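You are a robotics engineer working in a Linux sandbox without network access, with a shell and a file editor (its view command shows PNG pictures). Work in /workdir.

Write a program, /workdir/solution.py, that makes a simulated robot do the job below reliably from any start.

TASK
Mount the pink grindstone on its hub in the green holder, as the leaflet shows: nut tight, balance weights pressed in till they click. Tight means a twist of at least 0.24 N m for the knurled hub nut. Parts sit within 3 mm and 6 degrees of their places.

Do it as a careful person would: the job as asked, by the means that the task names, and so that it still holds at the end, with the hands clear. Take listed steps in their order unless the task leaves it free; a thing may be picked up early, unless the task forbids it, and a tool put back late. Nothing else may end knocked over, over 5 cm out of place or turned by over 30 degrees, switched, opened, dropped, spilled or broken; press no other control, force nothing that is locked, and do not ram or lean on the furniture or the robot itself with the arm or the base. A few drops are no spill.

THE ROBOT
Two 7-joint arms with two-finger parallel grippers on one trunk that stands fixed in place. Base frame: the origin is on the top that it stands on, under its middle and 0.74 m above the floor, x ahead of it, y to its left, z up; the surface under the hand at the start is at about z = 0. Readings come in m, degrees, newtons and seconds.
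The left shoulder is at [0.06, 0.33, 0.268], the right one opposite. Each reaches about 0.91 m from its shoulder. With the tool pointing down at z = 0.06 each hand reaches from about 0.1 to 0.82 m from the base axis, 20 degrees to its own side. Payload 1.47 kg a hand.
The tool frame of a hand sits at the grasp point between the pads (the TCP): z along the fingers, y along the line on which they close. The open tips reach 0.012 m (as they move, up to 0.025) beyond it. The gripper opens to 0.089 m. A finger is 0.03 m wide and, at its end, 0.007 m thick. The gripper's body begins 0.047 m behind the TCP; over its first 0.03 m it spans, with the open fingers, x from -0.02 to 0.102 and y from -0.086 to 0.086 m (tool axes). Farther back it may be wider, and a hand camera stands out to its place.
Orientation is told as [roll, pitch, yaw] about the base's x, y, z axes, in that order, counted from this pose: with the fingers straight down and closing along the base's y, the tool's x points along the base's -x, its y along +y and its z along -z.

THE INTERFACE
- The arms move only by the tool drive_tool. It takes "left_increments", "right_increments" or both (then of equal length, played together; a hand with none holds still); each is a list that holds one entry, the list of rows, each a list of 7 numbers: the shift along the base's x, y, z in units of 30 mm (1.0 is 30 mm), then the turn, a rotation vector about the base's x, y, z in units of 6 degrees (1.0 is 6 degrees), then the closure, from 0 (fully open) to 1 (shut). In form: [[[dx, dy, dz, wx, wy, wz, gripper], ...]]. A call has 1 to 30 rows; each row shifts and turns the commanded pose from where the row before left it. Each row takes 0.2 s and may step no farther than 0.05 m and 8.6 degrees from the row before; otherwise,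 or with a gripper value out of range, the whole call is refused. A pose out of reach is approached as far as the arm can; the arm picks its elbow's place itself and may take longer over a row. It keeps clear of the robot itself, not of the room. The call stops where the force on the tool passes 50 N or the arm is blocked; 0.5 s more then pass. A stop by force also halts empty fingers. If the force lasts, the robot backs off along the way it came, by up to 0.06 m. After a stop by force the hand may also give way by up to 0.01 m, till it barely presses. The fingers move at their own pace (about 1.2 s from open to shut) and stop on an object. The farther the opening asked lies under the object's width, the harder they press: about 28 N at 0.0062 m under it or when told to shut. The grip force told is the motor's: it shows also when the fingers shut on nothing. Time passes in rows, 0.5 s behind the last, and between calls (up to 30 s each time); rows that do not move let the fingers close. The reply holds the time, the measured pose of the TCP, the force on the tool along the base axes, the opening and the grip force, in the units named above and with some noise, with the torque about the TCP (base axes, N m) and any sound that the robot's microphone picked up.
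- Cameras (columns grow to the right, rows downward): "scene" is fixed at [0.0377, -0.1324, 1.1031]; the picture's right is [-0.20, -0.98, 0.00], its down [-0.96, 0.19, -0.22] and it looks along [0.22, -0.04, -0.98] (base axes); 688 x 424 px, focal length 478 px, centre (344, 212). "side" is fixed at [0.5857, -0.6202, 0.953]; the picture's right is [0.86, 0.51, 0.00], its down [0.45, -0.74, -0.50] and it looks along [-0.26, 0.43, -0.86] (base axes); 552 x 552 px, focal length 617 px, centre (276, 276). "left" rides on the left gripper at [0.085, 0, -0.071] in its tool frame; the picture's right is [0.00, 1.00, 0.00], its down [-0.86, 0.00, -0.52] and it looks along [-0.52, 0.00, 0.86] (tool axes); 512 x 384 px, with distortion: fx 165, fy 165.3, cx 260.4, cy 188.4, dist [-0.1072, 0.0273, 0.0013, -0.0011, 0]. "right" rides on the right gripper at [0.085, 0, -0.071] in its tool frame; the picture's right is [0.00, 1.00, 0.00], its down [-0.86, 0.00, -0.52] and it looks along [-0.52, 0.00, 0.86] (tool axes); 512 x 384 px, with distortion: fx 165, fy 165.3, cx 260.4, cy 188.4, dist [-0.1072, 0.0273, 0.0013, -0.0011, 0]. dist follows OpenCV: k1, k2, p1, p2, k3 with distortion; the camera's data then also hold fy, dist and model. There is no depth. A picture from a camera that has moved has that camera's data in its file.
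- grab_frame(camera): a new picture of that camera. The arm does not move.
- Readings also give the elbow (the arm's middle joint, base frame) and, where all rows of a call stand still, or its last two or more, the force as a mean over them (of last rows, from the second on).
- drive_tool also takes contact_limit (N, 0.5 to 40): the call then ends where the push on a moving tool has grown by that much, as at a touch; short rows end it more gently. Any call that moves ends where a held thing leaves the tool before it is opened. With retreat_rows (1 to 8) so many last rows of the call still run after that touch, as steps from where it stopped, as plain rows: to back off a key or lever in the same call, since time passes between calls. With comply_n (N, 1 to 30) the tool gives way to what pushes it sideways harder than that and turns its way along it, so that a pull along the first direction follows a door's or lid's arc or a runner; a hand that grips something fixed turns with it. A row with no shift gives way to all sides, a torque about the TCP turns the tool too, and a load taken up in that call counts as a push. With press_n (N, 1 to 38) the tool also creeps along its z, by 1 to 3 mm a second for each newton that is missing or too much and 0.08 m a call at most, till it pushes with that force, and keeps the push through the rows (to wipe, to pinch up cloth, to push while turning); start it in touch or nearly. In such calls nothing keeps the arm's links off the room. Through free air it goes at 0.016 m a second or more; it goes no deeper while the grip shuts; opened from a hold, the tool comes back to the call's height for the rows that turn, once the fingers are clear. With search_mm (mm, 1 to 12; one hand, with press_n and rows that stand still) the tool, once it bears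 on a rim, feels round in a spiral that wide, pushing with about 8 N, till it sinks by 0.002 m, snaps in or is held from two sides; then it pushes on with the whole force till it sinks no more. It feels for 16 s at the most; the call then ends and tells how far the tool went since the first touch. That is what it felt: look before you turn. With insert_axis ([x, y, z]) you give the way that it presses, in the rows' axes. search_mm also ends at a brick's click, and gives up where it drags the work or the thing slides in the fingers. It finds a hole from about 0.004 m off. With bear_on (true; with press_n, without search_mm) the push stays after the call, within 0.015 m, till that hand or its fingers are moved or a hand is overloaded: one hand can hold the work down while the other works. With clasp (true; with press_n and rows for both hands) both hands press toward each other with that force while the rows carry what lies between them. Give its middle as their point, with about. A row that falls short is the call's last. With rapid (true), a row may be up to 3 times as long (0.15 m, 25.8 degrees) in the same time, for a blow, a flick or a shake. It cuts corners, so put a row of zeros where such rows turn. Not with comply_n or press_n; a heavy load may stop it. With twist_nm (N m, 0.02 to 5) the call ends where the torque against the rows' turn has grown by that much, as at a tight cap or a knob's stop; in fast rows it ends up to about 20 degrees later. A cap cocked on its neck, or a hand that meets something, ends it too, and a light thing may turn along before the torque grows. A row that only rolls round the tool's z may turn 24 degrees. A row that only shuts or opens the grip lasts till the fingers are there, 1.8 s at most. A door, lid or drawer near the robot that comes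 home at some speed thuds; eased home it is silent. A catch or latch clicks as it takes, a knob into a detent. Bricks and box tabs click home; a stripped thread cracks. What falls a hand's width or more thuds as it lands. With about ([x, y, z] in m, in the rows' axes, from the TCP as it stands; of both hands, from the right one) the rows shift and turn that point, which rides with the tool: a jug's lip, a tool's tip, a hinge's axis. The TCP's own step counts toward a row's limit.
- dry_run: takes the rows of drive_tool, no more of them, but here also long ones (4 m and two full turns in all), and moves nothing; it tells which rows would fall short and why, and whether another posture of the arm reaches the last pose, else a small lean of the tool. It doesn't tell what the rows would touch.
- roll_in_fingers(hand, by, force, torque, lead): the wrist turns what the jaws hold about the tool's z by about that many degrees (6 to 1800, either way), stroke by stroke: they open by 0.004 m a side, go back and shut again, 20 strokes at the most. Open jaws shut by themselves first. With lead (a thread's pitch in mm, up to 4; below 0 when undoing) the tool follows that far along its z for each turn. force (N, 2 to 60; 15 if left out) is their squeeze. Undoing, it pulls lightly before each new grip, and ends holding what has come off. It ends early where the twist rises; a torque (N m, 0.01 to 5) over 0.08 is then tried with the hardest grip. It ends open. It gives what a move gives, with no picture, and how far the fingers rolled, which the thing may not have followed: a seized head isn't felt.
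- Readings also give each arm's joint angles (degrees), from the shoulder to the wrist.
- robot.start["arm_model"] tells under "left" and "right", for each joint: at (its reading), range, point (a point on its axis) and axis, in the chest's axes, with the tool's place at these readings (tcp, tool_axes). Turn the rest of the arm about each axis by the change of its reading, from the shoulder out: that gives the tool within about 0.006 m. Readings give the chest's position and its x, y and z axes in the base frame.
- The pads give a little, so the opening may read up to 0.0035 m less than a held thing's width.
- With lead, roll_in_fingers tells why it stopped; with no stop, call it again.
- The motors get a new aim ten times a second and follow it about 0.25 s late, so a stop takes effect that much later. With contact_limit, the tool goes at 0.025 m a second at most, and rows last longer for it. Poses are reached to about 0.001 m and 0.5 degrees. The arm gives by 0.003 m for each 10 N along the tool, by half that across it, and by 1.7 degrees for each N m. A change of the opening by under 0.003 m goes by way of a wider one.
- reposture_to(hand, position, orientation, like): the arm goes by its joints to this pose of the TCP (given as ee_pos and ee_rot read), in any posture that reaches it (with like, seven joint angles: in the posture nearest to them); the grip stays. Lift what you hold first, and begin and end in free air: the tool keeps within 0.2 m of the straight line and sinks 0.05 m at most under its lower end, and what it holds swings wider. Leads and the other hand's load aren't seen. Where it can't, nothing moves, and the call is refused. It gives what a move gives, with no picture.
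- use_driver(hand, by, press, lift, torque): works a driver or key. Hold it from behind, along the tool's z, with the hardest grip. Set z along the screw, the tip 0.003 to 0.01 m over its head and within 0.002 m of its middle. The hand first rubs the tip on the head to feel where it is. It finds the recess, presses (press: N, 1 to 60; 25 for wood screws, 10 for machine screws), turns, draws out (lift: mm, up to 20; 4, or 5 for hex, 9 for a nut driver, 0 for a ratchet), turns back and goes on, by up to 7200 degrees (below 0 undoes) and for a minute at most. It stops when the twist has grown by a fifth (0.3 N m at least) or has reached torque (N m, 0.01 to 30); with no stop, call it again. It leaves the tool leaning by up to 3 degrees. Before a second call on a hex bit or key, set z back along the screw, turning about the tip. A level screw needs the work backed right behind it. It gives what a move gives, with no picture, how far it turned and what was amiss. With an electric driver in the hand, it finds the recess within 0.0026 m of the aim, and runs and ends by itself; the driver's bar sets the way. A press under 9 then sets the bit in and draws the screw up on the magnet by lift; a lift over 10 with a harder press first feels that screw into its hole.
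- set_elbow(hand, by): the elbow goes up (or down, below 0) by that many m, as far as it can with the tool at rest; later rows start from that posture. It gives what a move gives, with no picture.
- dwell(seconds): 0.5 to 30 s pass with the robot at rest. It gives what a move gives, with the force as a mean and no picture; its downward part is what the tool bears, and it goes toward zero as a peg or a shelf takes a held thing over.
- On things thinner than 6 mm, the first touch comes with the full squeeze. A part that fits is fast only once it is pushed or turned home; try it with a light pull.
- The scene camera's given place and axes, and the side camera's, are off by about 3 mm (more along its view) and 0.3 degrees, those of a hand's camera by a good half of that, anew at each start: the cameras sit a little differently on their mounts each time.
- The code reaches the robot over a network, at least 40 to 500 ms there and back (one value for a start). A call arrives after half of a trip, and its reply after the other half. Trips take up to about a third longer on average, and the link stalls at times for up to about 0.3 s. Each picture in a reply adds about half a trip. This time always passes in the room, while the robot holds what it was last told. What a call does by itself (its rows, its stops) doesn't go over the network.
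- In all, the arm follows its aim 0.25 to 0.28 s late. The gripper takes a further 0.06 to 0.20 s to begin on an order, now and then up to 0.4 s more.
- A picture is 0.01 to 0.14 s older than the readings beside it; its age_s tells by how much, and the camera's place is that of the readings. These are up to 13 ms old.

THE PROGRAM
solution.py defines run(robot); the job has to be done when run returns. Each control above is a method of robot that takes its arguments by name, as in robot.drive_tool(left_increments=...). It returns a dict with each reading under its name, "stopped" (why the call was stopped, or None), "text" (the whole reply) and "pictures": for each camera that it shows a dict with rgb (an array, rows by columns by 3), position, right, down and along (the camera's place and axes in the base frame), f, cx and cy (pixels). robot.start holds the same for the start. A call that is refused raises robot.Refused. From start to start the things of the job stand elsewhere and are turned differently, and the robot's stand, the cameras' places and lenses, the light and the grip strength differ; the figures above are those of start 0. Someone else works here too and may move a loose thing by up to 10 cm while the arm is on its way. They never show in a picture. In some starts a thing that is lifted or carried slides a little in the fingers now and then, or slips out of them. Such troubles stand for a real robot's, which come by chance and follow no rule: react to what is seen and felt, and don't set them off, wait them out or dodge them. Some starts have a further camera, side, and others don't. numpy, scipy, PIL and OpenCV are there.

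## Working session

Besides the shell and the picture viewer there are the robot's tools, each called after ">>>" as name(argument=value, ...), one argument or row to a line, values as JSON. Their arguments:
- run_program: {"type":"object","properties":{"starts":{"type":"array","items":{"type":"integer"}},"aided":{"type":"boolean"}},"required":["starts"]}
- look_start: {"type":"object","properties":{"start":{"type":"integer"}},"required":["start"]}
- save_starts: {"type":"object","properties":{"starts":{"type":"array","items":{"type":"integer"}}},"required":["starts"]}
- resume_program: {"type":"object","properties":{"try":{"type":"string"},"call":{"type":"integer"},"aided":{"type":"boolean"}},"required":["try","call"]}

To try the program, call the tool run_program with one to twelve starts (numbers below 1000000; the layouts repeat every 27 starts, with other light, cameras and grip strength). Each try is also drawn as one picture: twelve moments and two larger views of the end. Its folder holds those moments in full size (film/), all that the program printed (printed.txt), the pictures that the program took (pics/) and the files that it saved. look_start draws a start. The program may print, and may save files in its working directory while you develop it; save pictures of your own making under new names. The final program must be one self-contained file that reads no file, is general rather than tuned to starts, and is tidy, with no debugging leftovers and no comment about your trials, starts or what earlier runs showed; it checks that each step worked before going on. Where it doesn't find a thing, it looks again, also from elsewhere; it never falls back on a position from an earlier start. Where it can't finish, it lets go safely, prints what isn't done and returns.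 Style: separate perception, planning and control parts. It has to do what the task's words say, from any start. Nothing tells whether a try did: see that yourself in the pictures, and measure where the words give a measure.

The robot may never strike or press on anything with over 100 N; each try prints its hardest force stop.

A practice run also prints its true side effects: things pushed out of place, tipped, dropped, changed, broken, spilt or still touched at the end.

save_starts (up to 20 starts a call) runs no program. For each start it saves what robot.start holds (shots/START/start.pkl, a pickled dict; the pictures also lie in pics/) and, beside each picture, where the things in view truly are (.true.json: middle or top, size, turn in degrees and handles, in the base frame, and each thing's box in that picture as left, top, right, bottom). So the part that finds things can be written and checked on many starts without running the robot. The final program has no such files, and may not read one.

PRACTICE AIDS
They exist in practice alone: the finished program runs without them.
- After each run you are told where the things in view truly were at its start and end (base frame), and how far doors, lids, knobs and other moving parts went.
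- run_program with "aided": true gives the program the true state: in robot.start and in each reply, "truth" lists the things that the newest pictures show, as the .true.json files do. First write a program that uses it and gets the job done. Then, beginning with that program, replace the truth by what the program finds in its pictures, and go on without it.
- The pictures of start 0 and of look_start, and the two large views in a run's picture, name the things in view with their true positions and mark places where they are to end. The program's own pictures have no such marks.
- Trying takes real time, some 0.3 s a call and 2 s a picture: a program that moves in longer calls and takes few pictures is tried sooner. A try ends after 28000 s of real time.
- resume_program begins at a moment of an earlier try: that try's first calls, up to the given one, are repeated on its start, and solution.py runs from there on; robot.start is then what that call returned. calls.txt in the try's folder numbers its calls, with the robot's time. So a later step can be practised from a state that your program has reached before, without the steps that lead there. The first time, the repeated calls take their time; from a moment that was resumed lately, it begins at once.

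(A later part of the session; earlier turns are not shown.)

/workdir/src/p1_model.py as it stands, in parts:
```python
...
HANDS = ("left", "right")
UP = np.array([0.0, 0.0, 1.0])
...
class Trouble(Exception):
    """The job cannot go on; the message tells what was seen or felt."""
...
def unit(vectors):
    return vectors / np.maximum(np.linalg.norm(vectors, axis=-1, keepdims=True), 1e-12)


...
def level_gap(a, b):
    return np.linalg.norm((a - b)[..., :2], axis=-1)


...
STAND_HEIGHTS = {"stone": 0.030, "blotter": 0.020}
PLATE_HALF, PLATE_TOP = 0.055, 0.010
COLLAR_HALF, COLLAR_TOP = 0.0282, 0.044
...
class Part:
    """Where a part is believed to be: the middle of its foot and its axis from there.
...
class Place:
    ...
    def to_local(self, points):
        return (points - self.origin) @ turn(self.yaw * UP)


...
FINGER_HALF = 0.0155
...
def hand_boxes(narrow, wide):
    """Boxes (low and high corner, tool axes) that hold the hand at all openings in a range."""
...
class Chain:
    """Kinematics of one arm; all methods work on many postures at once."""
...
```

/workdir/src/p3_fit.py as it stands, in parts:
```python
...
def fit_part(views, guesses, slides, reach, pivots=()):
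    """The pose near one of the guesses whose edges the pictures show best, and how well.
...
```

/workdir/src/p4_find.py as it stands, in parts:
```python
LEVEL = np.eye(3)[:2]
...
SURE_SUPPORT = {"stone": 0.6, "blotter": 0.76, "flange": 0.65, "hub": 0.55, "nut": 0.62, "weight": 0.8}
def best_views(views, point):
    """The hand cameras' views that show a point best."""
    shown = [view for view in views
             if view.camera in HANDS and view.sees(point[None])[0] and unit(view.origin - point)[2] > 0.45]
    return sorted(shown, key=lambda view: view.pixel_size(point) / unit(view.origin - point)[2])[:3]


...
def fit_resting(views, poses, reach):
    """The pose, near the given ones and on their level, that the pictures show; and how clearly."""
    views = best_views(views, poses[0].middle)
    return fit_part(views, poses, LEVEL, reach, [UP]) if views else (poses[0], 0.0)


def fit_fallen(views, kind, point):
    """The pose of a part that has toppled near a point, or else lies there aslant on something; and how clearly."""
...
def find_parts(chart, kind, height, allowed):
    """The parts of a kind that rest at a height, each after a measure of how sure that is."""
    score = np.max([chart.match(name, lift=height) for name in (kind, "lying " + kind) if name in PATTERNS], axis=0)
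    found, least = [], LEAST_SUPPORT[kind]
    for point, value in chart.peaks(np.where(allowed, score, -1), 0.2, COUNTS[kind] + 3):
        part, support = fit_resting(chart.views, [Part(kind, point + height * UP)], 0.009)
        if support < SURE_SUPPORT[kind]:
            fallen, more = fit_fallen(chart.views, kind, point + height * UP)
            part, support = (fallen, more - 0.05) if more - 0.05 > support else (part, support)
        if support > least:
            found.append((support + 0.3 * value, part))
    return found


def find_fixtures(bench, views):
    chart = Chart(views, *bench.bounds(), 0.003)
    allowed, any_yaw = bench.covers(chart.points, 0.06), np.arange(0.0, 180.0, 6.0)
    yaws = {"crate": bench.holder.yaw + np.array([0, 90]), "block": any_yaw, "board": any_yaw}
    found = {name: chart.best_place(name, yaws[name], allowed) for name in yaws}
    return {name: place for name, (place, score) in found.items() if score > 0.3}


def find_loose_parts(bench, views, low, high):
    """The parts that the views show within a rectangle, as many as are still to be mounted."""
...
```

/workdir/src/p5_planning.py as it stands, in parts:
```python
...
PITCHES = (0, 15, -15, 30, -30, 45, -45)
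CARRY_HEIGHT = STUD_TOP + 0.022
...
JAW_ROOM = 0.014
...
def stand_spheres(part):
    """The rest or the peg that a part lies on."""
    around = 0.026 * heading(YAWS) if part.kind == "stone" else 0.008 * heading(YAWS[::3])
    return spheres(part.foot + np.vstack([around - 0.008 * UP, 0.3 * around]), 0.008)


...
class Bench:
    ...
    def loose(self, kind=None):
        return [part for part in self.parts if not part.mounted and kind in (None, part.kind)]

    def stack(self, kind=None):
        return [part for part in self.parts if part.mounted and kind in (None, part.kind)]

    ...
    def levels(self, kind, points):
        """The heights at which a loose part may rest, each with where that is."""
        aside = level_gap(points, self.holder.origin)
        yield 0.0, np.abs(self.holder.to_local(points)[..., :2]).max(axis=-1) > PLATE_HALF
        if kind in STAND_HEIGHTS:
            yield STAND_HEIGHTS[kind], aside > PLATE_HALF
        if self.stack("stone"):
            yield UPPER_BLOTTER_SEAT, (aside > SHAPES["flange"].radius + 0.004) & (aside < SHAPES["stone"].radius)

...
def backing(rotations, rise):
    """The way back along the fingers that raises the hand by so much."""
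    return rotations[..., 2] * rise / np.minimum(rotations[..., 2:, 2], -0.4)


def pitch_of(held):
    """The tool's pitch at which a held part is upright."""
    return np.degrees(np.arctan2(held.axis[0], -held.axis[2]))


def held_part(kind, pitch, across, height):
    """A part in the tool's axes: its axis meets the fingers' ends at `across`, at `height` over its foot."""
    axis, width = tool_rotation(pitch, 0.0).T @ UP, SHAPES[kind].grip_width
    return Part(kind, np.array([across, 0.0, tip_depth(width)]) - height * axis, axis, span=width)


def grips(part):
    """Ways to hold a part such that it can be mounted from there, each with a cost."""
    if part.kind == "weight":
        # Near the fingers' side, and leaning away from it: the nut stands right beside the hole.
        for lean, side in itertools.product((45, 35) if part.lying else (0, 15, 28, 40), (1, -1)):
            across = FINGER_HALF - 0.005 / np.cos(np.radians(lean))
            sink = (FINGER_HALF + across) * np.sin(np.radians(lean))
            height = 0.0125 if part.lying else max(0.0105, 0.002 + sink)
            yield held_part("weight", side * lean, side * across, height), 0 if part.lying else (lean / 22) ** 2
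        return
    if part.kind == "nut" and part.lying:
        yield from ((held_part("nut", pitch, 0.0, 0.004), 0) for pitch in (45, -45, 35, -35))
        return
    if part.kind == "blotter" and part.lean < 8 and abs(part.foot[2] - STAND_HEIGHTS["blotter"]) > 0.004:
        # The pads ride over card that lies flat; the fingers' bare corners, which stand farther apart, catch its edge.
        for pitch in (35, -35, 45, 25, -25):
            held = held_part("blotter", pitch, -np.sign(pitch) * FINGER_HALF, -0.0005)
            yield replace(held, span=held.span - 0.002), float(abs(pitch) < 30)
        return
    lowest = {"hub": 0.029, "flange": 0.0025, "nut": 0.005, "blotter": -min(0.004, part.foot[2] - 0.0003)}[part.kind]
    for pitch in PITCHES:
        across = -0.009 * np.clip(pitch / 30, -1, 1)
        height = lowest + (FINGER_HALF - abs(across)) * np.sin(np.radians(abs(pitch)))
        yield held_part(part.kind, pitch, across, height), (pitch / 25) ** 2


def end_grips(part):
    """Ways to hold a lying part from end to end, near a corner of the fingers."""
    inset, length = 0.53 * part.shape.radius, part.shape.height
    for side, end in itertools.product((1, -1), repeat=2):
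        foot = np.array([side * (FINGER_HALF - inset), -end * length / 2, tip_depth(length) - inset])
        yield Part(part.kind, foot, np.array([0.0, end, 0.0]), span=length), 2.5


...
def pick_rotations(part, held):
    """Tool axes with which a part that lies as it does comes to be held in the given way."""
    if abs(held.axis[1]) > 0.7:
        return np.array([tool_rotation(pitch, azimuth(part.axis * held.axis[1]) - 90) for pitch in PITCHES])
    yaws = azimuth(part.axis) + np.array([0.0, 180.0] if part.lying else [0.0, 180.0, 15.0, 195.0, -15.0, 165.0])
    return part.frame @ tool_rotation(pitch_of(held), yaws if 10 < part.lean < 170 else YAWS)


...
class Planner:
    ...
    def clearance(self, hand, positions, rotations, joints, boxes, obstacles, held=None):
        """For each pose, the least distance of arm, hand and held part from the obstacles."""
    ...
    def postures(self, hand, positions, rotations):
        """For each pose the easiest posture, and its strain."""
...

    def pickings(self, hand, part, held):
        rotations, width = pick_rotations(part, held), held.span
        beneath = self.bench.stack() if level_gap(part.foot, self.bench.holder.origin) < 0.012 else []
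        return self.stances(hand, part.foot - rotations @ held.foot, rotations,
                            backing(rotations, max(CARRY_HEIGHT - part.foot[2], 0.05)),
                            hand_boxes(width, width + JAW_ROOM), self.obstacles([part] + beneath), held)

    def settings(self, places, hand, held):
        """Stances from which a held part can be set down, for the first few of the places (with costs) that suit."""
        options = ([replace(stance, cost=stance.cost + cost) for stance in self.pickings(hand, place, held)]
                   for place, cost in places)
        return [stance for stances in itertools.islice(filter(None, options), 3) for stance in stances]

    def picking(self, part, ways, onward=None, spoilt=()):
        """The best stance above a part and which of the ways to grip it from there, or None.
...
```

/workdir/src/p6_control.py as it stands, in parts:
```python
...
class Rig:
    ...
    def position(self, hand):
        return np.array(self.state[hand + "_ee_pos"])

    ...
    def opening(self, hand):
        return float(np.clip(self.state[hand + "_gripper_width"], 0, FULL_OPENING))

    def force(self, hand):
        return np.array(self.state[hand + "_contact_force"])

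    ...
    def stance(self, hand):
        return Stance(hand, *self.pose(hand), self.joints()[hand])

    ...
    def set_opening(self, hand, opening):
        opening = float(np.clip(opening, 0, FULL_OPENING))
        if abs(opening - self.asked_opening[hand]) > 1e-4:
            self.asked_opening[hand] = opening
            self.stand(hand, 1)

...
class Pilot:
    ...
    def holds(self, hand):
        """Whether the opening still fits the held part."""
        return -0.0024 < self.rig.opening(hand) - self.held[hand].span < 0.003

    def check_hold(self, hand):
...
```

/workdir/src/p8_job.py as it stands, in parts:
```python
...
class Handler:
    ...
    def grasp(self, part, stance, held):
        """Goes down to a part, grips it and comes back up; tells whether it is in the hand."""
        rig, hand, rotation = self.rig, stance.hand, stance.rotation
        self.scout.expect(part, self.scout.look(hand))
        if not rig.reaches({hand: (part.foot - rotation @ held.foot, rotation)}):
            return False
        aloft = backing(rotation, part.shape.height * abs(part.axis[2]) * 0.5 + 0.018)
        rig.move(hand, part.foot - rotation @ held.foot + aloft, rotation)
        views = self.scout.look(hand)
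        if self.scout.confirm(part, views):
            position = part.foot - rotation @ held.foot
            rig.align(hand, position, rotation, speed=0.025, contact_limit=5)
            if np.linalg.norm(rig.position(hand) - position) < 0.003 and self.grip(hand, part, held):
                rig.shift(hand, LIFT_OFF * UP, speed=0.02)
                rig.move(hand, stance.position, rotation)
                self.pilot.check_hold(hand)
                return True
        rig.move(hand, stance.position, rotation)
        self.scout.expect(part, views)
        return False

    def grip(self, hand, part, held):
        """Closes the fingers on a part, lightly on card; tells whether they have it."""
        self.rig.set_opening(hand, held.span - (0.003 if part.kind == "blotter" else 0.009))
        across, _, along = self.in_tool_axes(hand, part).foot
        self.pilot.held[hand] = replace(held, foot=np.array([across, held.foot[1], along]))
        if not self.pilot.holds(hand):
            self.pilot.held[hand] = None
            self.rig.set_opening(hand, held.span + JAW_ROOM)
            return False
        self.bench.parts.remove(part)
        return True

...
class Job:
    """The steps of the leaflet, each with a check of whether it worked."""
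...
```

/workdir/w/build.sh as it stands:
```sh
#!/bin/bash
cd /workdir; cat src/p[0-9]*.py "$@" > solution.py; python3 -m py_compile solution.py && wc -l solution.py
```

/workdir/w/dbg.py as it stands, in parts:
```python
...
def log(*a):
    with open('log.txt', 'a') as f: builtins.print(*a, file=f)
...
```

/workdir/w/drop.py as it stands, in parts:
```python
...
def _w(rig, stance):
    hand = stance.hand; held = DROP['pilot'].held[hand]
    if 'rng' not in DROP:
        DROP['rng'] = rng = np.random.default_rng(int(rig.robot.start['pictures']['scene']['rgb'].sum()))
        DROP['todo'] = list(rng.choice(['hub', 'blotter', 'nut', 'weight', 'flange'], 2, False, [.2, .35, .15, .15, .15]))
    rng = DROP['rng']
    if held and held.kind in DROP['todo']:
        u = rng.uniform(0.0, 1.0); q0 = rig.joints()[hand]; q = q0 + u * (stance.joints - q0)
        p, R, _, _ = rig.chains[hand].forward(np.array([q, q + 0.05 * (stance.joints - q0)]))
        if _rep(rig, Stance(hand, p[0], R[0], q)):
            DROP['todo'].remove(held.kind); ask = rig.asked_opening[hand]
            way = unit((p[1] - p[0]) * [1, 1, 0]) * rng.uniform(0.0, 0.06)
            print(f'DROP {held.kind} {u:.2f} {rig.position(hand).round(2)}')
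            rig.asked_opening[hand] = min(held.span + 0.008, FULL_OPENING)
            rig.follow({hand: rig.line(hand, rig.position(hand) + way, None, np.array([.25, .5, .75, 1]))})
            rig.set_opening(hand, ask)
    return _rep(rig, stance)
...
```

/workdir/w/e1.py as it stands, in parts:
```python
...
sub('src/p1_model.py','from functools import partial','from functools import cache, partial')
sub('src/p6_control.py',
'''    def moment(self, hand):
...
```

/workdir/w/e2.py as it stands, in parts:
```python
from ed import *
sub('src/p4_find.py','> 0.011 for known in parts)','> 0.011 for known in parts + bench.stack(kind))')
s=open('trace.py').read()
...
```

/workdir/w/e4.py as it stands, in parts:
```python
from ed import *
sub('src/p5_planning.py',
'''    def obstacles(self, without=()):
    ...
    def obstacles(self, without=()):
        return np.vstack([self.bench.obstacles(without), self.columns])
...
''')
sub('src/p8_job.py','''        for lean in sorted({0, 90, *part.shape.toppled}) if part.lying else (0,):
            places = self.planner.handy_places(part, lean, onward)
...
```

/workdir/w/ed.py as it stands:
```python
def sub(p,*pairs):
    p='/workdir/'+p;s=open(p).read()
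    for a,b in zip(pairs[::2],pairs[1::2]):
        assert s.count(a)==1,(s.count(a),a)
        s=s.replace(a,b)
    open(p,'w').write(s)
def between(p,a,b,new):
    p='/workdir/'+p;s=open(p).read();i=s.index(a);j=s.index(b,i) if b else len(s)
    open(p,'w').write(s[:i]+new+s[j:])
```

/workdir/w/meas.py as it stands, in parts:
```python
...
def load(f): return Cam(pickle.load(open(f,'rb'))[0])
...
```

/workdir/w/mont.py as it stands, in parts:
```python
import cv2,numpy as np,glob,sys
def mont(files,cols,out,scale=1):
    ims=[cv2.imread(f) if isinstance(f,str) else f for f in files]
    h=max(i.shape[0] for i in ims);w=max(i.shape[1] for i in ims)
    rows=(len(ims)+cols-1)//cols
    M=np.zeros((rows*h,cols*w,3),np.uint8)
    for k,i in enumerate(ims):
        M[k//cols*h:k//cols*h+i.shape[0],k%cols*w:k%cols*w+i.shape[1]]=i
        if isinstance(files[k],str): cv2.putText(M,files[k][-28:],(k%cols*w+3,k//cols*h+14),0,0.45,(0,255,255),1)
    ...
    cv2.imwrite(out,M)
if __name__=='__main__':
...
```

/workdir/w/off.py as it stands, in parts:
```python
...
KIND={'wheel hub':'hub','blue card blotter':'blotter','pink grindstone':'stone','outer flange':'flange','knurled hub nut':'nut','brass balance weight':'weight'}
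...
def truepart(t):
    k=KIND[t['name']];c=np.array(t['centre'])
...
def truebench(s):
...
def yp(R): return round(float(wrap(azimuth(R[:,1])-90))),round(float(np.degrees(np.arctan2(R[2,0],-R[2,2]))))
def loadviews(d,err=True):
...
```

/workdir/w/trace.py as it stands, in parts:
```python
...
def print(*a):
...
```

View /workdir/w/o.png

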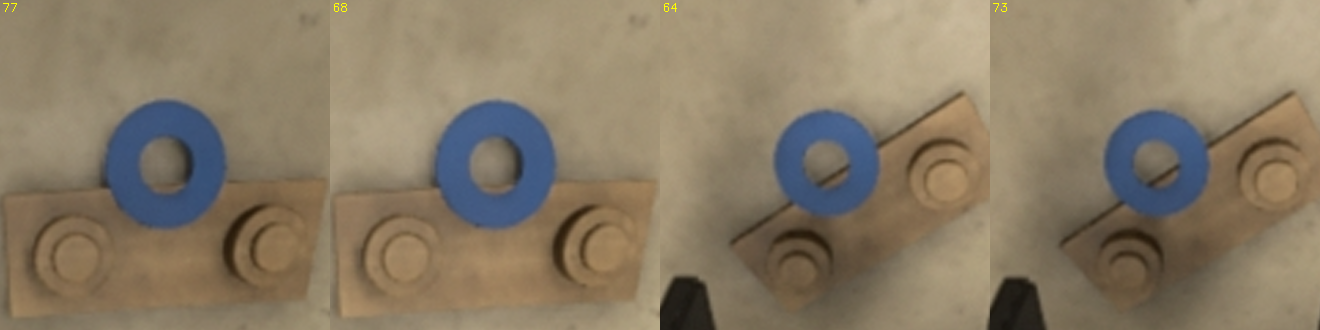

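```bash
cd /workdir/w; sed -n 175,240p ../src/p1_model.py; cat > c32.py <<'EOF'
from off import *
V,E=loadviews('/workdir/runs/029_start84')
S=pickle.load(open('/workdir/shots/3/start.pkl','rb'));ch={h:Chain(S,h) for h in HANDS}
b=truebench(3);b.surveyed=True
print([t for t in V[0].truth if 'board' in t['name']])
print(find_fixtures(b,V[:16])['board'])
for p in b.loose('blotter'): b.stands.append(stand_spheres(p));b.parts.remove(p)
ax=unit(np.array([np.radians(12.2),np.radians(-5.3),0.97]))
p=Part('blotter',np.array([.4315,.2638,.006]),ax);b.parts.append(p);P=Planner(ch,b)
for held,c in grips(p):
    R=pick_rotations(p,held);pos=p.foot-R@held.foot
    j,st=P.postures('left',pos,R)
    print(round(pitch_of(held)),st.round(1),(P.clearance('left',pos,R,j,hand_boxes(held.span,held.span+JAW_ROOM),P.obstacles([p]))*1000).round(1),len(P.pickings('left',p,held)))
EOF
OMP_NUM_THREADS=1 python3 c32.py
```

```text
    def moved(self, rotation, shift):
        return replace(self, foot=rotation @ self.foot + shift, axis=rotation @ self.axis)

    def flipped(self):
        """The part with its two ends swapped."""
        return replace(self, foot=self.foot + self.shape.height * self.axis, axis=-self.axis)

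    def seen_from(self, rotation, origin):
        """The part in the axes of a tool."""
        return self.moved(rotation.T, -rotation.T @ origin)


@dataclass
class Place:
    """A spot on the bench with a direction."""
    origin: np.ndarray
    yaw: float

    def to_base(self, points):
        return np.asarray(points, float) @ turn(self.yaw * UP).T + self.origin

    def to_local(self, points):
        return (points - self.origin) @ turn(self.yaw * UP)


def leaflet_points(across, up):
    """Points of the sheet, in the axes of a Place at the middle of its lower edge."""
    slope = np.radians(LEAFLET_SLOPE)
    return np.stack(np.broadcast_arrays(up * np.cos(slope), across, up * np.sin(slope)), axis=-1)


def spheres(points, radius):
    """Obstacles are rows of x, y, z and radius."""
    points = np.reshape(points, (-1, 3))
    return np.column_stack([points, np.broadcast_to(radius, len(points))])


FULL_OPENING = 0.0888
FINGER_HALF = 0.0155
CAMERA_IN_TOOL = np.array([0.085, 0.0, -0.071])
MAST = np.vstack([
    spheres(lattice(spaced(-0.10, 0.061, 0.02), [-0.017, 0.0, 0.017], [0.07, 0.088]), 0.016),
    spheres([0.0, 0.0, 0.025], 0.056),
    spheres(np.linspace([0.0, 0.0, 0.1], [-0.23, 0.0, 1.0], 26), 0.026)])


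def tip_depth(opening):
    """How far the fingertips reach beyond the TCP."""
    return np.sqrt(0.055 ** 2 - (opening / 2 - 0.009) ** 2) - 0.03


def hand_boxes(narrow, wide):
    """Boxes (low and high corner, tool axes) that hold the hand at all openings in a range."""
    tip = tip_depth(np.clip(0.018, narrow, wide))
    inner, outer = narrow / 2, wide / 2
    finger = np.array([
        [[-FINGER_HALF, inner, tip - 0.011], [FINGER_HALF, outer + 0.007, tip]],
        [[-FINGER_HALF, inner, tip - 0.042], [FINGER_HALF, outer + 0.014, tip - 0.011]],
        [[-0.02, inner, tip - 0.068], [0.02, outer + 0.032, tip - 0.042]],
        [[-0.02, 0.02, -0.11], [0.02, 0.055 + 0.7 * outer, tip - 0.062]]])
    mirrored = np.sort(finger * [1, -1, 1], axis=1)
    body = np.array([
        [[-0.039, -0.054, -0.15], [0.039, 0.054, -0.052]],
        [[-0.06, -0.03, -0.125], [-0.03, 0.03, -0.08]],
        [[0.03, -0.022, -0.11], [0.113, 0.022, -0.062]],
        [[-0.046, -0.046, -0.25], [0.046, 0.046, -0.15]]])
[{'name': 'blotter board', 'centre': [0.396, 0.278, 0.013], 'size': [0.16, 0.06, 0.025], 'yaw': -116.0, 'tilt': 0, 'foot_top_z': [0.0, 0.025]}]
Place(origin=array([0.394, 0.273, 0.   ]), yaw=66.0)
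0 [1.9 0.  inf 0.  0.4 0. ] [-3. -3. -4. -4. -4. -4.] 0
15 [inf 0.  inf 0.  0.8 0. ] [-1.  -3.  -3.  -2.4 -2.9 -2.7] 0
-15 [1.2 0.  1.7 0.  0.  0. ] [-3.  -1.  -2.4 -3.  -2.7 -2.9] 0
30 [inf 0.2 inf 0.2 1.  0.3] [-10.5  -3.   -3.   -3.   -5.9  -1.8] 0
-30 [0.2 0.  0.2 0.  0.3 0. ] [ -3.  -10.5  -3.   -6.1  -1.8  -6.1] 0
45 [inf 0.3 inf 0.1 1.1 0.9] [-29.7  -3.   -3.   -2.7 -40.5  -1.7] 0
-45 [1.7 0.  1.4 0.  0.9 0. ] [ -3.  -38.5  -2.7 -38.8  -1.7 -40.5] 0
```

```bash
cd /workdir/w; cat > c33.py <<'EOF'
from off import *
import re
# every search_near/bench triple with a true blotter that is off its peg and off the hub
for d in sorted(glob.glob('/workdir/runs/02[34589]_*')):
    txt=open(d+'/log.txt').read()
    if not re.search('DROP blotter|up the blotter',txt): continue
    V,E=loadviews(d);done=set()
    for i in range(len(V)-2):
        vs=V[i:i+3]
        if not all('search_near' in v.tag for v in vs) or 'search_near' in V[i-1].tag and (i-3) not in done: continue
        done.add(i)
        if len(done)>3: break
        for t in vs[0].truth or []:
            c=np.array(t['centre'])
            if 'card' in t['name'] and abs(c[2]-0.021)>0.002 and level_gap(c,E['holder'][0])>0.02 and len(best_views(vs,c))>1:
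                lv=0.073*(c[2]>0.06)
                p,s=fit_resting(vs,[Part('blotter',c*[1,1,0]+lv*UP)],0.009);t0=time.time();q,s2=fit_fallen(vs,'blotter',c*[1,1,0]+lv*UP);t1=time.time()
                r,s3=fit_part(best_views(vs,c),[p],np.eye(3),0.001,LEVEL)
                print(d[-11:],i,c,t['tilt'],'flat %.2f'%s,'fallen %.2f'%s2,((q.middle-c)*1000).round(1),round(q.lean),'%.1fs'%(t1-t0),'free %.2f'%s3,((r.middle-c)*1000).round(1),round(r.lean))
EOF
OMP_NUM_THREADS=1 python3 c33.py
```

```text
024_start58 58 [0.402 0.101 0.001] 0 flat 0.84 fallen 0.85 [ 0.3 -0.3 -0.4] 2 1.3s free 0.85 [ 0.3 -0.3 -0.4] 1
024_start60 69 [0.364 0.062 0.01 ] 18 flat 0.67 fallen 0.87 [-0.2  0.3 -0.9] 20 1.5s free 0.87 [-0.3  0.3 -1.1] 20
024_start60 83 [0.366 0.07  0.01 ] 19 flat 0.68 fallen 0.87 [-0.1 -0.1 -0.8] 20 1.7s free 0.87 [-0.1 -0.1 -1. ] 20
024_start60 92 [0.376 0.055 0.011] 22 flat 0.60 fallen 0.87 [ 0.3 -0.6  0.3] 23 1.5s free 0.86 [ 0.7 -0.6 -1.5] 20
025_start59 33 [0.256 0.059 0.001] 0 flat 0.84 fallen 0.85 [ 0.4 -0.1  0.7] 1 1.2s free 0.85 [ 0.5 -0.1  0.7] 1
025_start59 36 [0.256 0.059 0.001] 0 flat 0.80 fallen 0.80 [ 0.1  0.1 -0.2] 2 1.5s free 0.80 [ 0.2  0.1 -0.2] 2
025_start60 36 [0.321 0.197 0.001] 0 flat 0.84 fallen 0.84 [ 0.5  0.3 -0.9] 2 1.8s free 0.84 [ 0.5  0.3 -1. ] 2
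025_start64 26 [0.43  0.172 0.019] 21 flat 0.47 fallen 0.82 [ 0.3  1.1 -1.7] 21 0.8s free 0.46 [ 0.5 -2.4 -9.7] 4
025_start64 29 [0.43  0.172 0.019] 21 flat 0.52 fallen 0.76 [-0.2 -0.  -1.3] 22 1.6s free 0.65 [ -1.2  -1.  -10.7] 9
028_start60 26 [0.339 0.139 0.001] 0 flat 0.85 fallen 0.85 [ 0.3 -0.2  0.2] 2 1.1s free 0.85 [ 0.4 -0.1  0.1] 2
028_start60 29 [0.339 0.139 0.001] 0 flat 0.84 fallen 0.84 [ 0.2  0.1 -0.7] 3 1.0s free 0.84 [ 0.2  0.2 -0.7] 3
028_start60 34 [0.42  0.122 0.001] 0 flat 0.85 fallen 0.85 [ 0.1  0.  -0.8] 1 1.5s free 0.85 [ 0.1  0.  -0.7] 1
028_start65 44 [ 0.338 -0.086  0.008] 166 flat 0.72 fallen 0.86 [ 0.5  0.6 -0.3] 15 1.4s free 0.86 [ 0.5  0.6 -0.3] 15
028_start67 26 [ 0.364 -0.017  0.012] 22 flat 0.61 fallen 0.85 [-0.2 -0.2  0.5] 23 1.4s free 0.82 [-0.2 -0.5 -1.7] 21
028_start67 35 [ 0.364 -0.017  0.012] 22 flat 0.58 fallen 0.85 [-0.6 -0.3 -0.8] 24 1.5s free 0.85 [-0.6 -0.2 -0.9] 24
028_start67 38 [ 0.364 -0.017  0.012] 22 flat 0.59 fallen 0.85 [-0.6 -0.1 -0.3] 24 1.6s free 0.85 [-0.5 -0.1 -0.6] 24
028_start70 26 [ 0.286 -0.087  0.038] 60 flat 0.00 fallen 0.46 [ -1.5  -2.9 -17.4] 44 1.8s free 0.00 [ -4.   -9.5 -36.5] 3
028_start70 29 [ 0.286 -0.087  0.038] 60 flat 0.00 fallen 0.88 [ 0.2 -0.1 -1.2] 60 1.3s free 0.00 [ -0.1 -11.5 -36.2] 2
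028_start71 41 [ 0.331 -0.042  0.001] 0 flat 0.85 fallen 0.85 [ 0.1 -0.3 -0.4] 2 2.3s free 0.85 [ 0.1 -0.3 -0.4] 2
028_start71 46 [ 0.331 -0.044  0.001] 0 flat 0.84 fallen 0.85 [ 0.1  0.6 -0.6] 2 1.9s free 0.85 [ 0.1  0.6 -0.6] 2
029_start84 48 [0.432 0.264 0.007] 13 flat 0.69 fallen 0.88 [-0.3 -2.   1.2] 13 0.6s free 0.88 [ 0.2 -0.9  0.5] 12
029_start84 59 [0.432 0.264 0.007] 13 flat 0.81 fallen 0.87 [-0.3 -0.4 -0.4] 14 1.7s free 0.87 [-0.2 -0.4 -0.4] 14
029_start84 62 [0.432 0.264 0.007] 13 flat 0.80 fallen 0.87 [-0.2 -0.6 -0.2] 14 1.7s free 0.87 [-0.1 -0.6 -0.2] 14
```

```bash
cd /workdir/w; cat > e5.py <<'EOF'
from ed import *
sub('src/p6_control.py',
'''    def force(self, hand):
''','''    def grip_force(self, hand):
        return self.state[hand + "_gripper_force"]

    def force(self, hand):
''',
'''        """Whether the opening still fits the held part."""
        return -0.0024 < self.rig.opening(hand) - self.held[hand].span < 0.003
''','''        """Whether the fingers still press on something as wide as the held part."""
        return abs(self.rig.opening(hand) - self.held[hand].span) < 0.0036 and self.rig.grip_force(hand) > 1.5
''')
sub('src/p8_job.py',
'''        self.rig.set_opening(hand, held.span - (0.003 if part.kind == "blotter" else 0.009))
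''','''        squeeze = 0.003 if part.kind == "blotter" else 0.009
        self.rig.set_opening(hand, held.span - squeeze)
        if self.rig.grip_force(hand) < 5:
            self.rig.set_opening(hand, self.rig.opening(hand) - squeeze)
''',
'''            if np.linalg.norm(rig.position(hand) - position) < 0.003 and self.grip(hand, part, held):
''','''            leeway = 0.008 if part.kind == "blotter" else 0.003
            if np.linalg.norm(rig.position(hand) - position) < leeway and self.grip(hand, part, held):
''')
between('src/p5_planning.py','''    if part.kind == "blotter" and part.lean < 8''','def end_grips','''    fallen_card = part.kind == "blotter" and (part.lean > 8 or abs(part.foot[2] - STAND_HEIGHTS["blotter"]) > 0.004)
    if fallen_card and part.lean < 8:
        # The pads ride over card that lies flat; the fingers' bare corners, which stand farther apart, catch its edge.
        for pitch in (35, -35, 45, 25, -25):
            held = held_part("blotter", pitch, -np.sign(pitch) * FINGER_HALF, -0.0005)
            yield replace(held, span=held.span - 0.002), float(abs(pitch) < 30)
        return
    lowest = {"hub": 0.029, "flange": 0.0025, "nut": 0.005, "blotter": -min(0.004, part.foot[2] - 0.0003)}[part.kind]
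    holds = [(pitch, -0.009 * np.clip(pitch / 30, -1, 1), (pitch / 25) ** 2) for pitch in PITCHES]
    holds += [(side * pitch, -side * 0.0105, 1.5) for pitch in (0, 15) for side in (1, -1) if fallen_card]
    for pitch, across, cost in holds:
        height = lowest + (FINGER_HALF - abs(across)) * np.sin(np.radians(abs(pitch)))
        yield held_part(part.kind, pitch, across, height), cost


''')
between('src/p5_planning.py','    def pickings(','    def settings(','''    def pickings(self, hand, part, held):
        """Stances from which a hand can go straight down to grip a part in the given way."""
        rotations, width = pick_rotations(part, held), held.span
        beneath = self.bench.stack() if level_gap(part.foot, self.bench.holder.origin) < 0.012 else []
        obstacles = self.obstacles([part] + beneath)
        among = partial(self.stances, hand, part.foot - rotations @ held.foot, rotations,
                        backing(rotations, max(CARRY_HEIGHT - part.foot[2], 0.05)), hand_boxes(width, width + JAW_ROOM))
        if (stances := among(obstacles, held)) or part.kind != "blotter":
            return stances
        # If need be, the fingertips come down on the board or the plate that a fallen blotter lies on.
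        higher = obstacles[obstacles[:, 2] + obstacles[:, 3] > PLATE_TOP + 0.001]
        return [replace(stance, cost=stance.cost + 5) for stance in among(higher, held)]

''')
sub('src/p5_planning.py','''        yield 0.0, np.abs(self.holder.to_local(points)[..., :2]).max(axis=-1) > PLATE_HALF
''','''        nearest = COLLAR_HALF if kind == "blotter" else PLATE_HALF
        yield 0.0, np.abs(self.holder.to_local(points)[..., :2]).max(axis=-1) > nearest
''')
sub('src/p4_find.py','''        if support < SURE_SUPPORT[kind]:
            fallen, more = fit_fallen(chart.views, kind, point + height * UP)
            part, support = (fallen, more - 0.05) if more - 0.05 > support else (part, support)
''','''        if support < SURE_SUPPORT[kind] or (kind == "blotter" and height == 0):
            fallen, more = fit_fallen(chart.views, kind, point + height * UP)
            part, support = (fallen, more - 0.04) if more - 0.04 > support else (part, support)
''')
EOF
python3 e5.py; cat > c34.py <<'EOF'
from off import *
for d,i in (('024_start60',69),('024_start60',92),('025_start64',26),('028_start65',44),('028_start67',26),('028_start70',26),('028_start70',29),('029_start84',59)):
    n=int(d.split('start')[1])%27
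    V,E=loadviews('/workdir/runs/'+d)
    S=pickle.load(open(f'/workdir/shots/{n}/start.pkl','rb'));ch={h:Chain(S,h) for h in HANDS}
    b=truebench(n);b.surveyed=True;b.fixtures=find_fixtures(b,V[:16])
    for p in b.loose('blotter'): b.stands.append(stand_spheres(p))
    T=[t for t in V[i].truth if 'card' in t['name'] and t['tilt']>5][0];c=np.array(T['centre'])
    b.parts=[truepart(t) for t in V[i].truth if t['name'] in KIND and t is not T]
    for p in b.parts: p.mounted=level_gap(p.foot,b.holder.origin)<0.005
    vs=V[i:i+3]
    for v in vs: v.screens=list(b.parts)
    F=[p for p in find_loose_parts(b,vs,c-0.15,c+0.15) if p.kind=='blotter' and level_gap(p.middle,c)<0.02]
    if not F: print(d,'not found');continue
    p=F[0];b.parts.append(p);P=Planner(ch,b);t0=time.time()
    r=P.picking(p,grips(p))
    print(d,c,T['tilt'],((p.middle-c)*1000).round(1),round(p.lean),r and (r[0].hand,yp(r[0].rotation),round(r[0].cost,1),round(pitch_of(r[1])),r[1].foot),'%.1fs'%(time.time()-t0))
EOF
OMP_NUM_THREADS=1 python3 c34.py
```

```text
024_start60 [0.364 0.062 0.01 ] 18 [-0.2  0.3 -0.9] 20 ('right', (-177, -26), np.float64(5.0), -45, array([0.009, 0.   , 0.022])) 1.9s
024_start60 [0.376 0.055 0.011] 22 [ 0.3 -0.6  0.3] 23 ('right', (-150, -7), np.float64(2.7), -30, array([0.009, 0.   , 0.021])) 1.5s
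025_start64 [0.43  0.172 0.019] 21 [ 0.3  1.1 -1.7] 21 ('right', (-125, -6), np.float64(2.3), 15, array([-0.004,  0.   ,  0.02 ])) 0.7s
028_start65 [ 0.338 -0.086  0.008] 166 [ 0.4  0.6 -0.3] 15 ('right', (-61, 0), np.float64(1.2), 15, array([-0.004,  0.   ,  0.02 ])) 0.3s
028_start67 [ 0.364 -0.017  0.012] 22 [-0.2 -0.2  0.5] 23 ('right', (-105, -38), np.float64(2.1), -15, array([0.004, 0.   , 0.02 ])) 2.0s
028_start70 [ 0.286 -0.087  0.038] 60 [ -3.   -3.1 -18.1] 43 None 2.1s
028_start70 not found
029_start84 [0.432 0.264 0.007] 13 [-0.3 -0.4 -0.3] 14 ('left', (155, 1), np.float64(5.9), 15, array([-0.004,  0.   ,  0.02 ])) 1.4s
```

```bash
cd /workdir; sed -e "s/DROP\['todo'\] = list(.*/DROP['todo'] = ['blotter']; DROP['second'] = False/" -e "s/u = rng.uniform(0.0, 1.0);/u = rng.uniform(0.02, 0.15) if rng.random() < 0.6 else rng.uniform(0.75, 0.98);/" -e "s/    rng = DROP\['rng'\]/    rng = DROP['rng']\n    if DROP['pilot'].planner.bench.stack('stone') and not DROP['second']: DROP['second'] = True; DROP['todo'] = ['blotter']/" w/drop.py > w/drop_b.py; cat >> w/drop_b.py <<'EOF'
def _w(self): raise Trouble('end of test')
Job.mount_flange = _w
EOF
w/build.sh w/dbg.py w/trace.py w/drop_b.py
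```

```text
2537 solution.py
```

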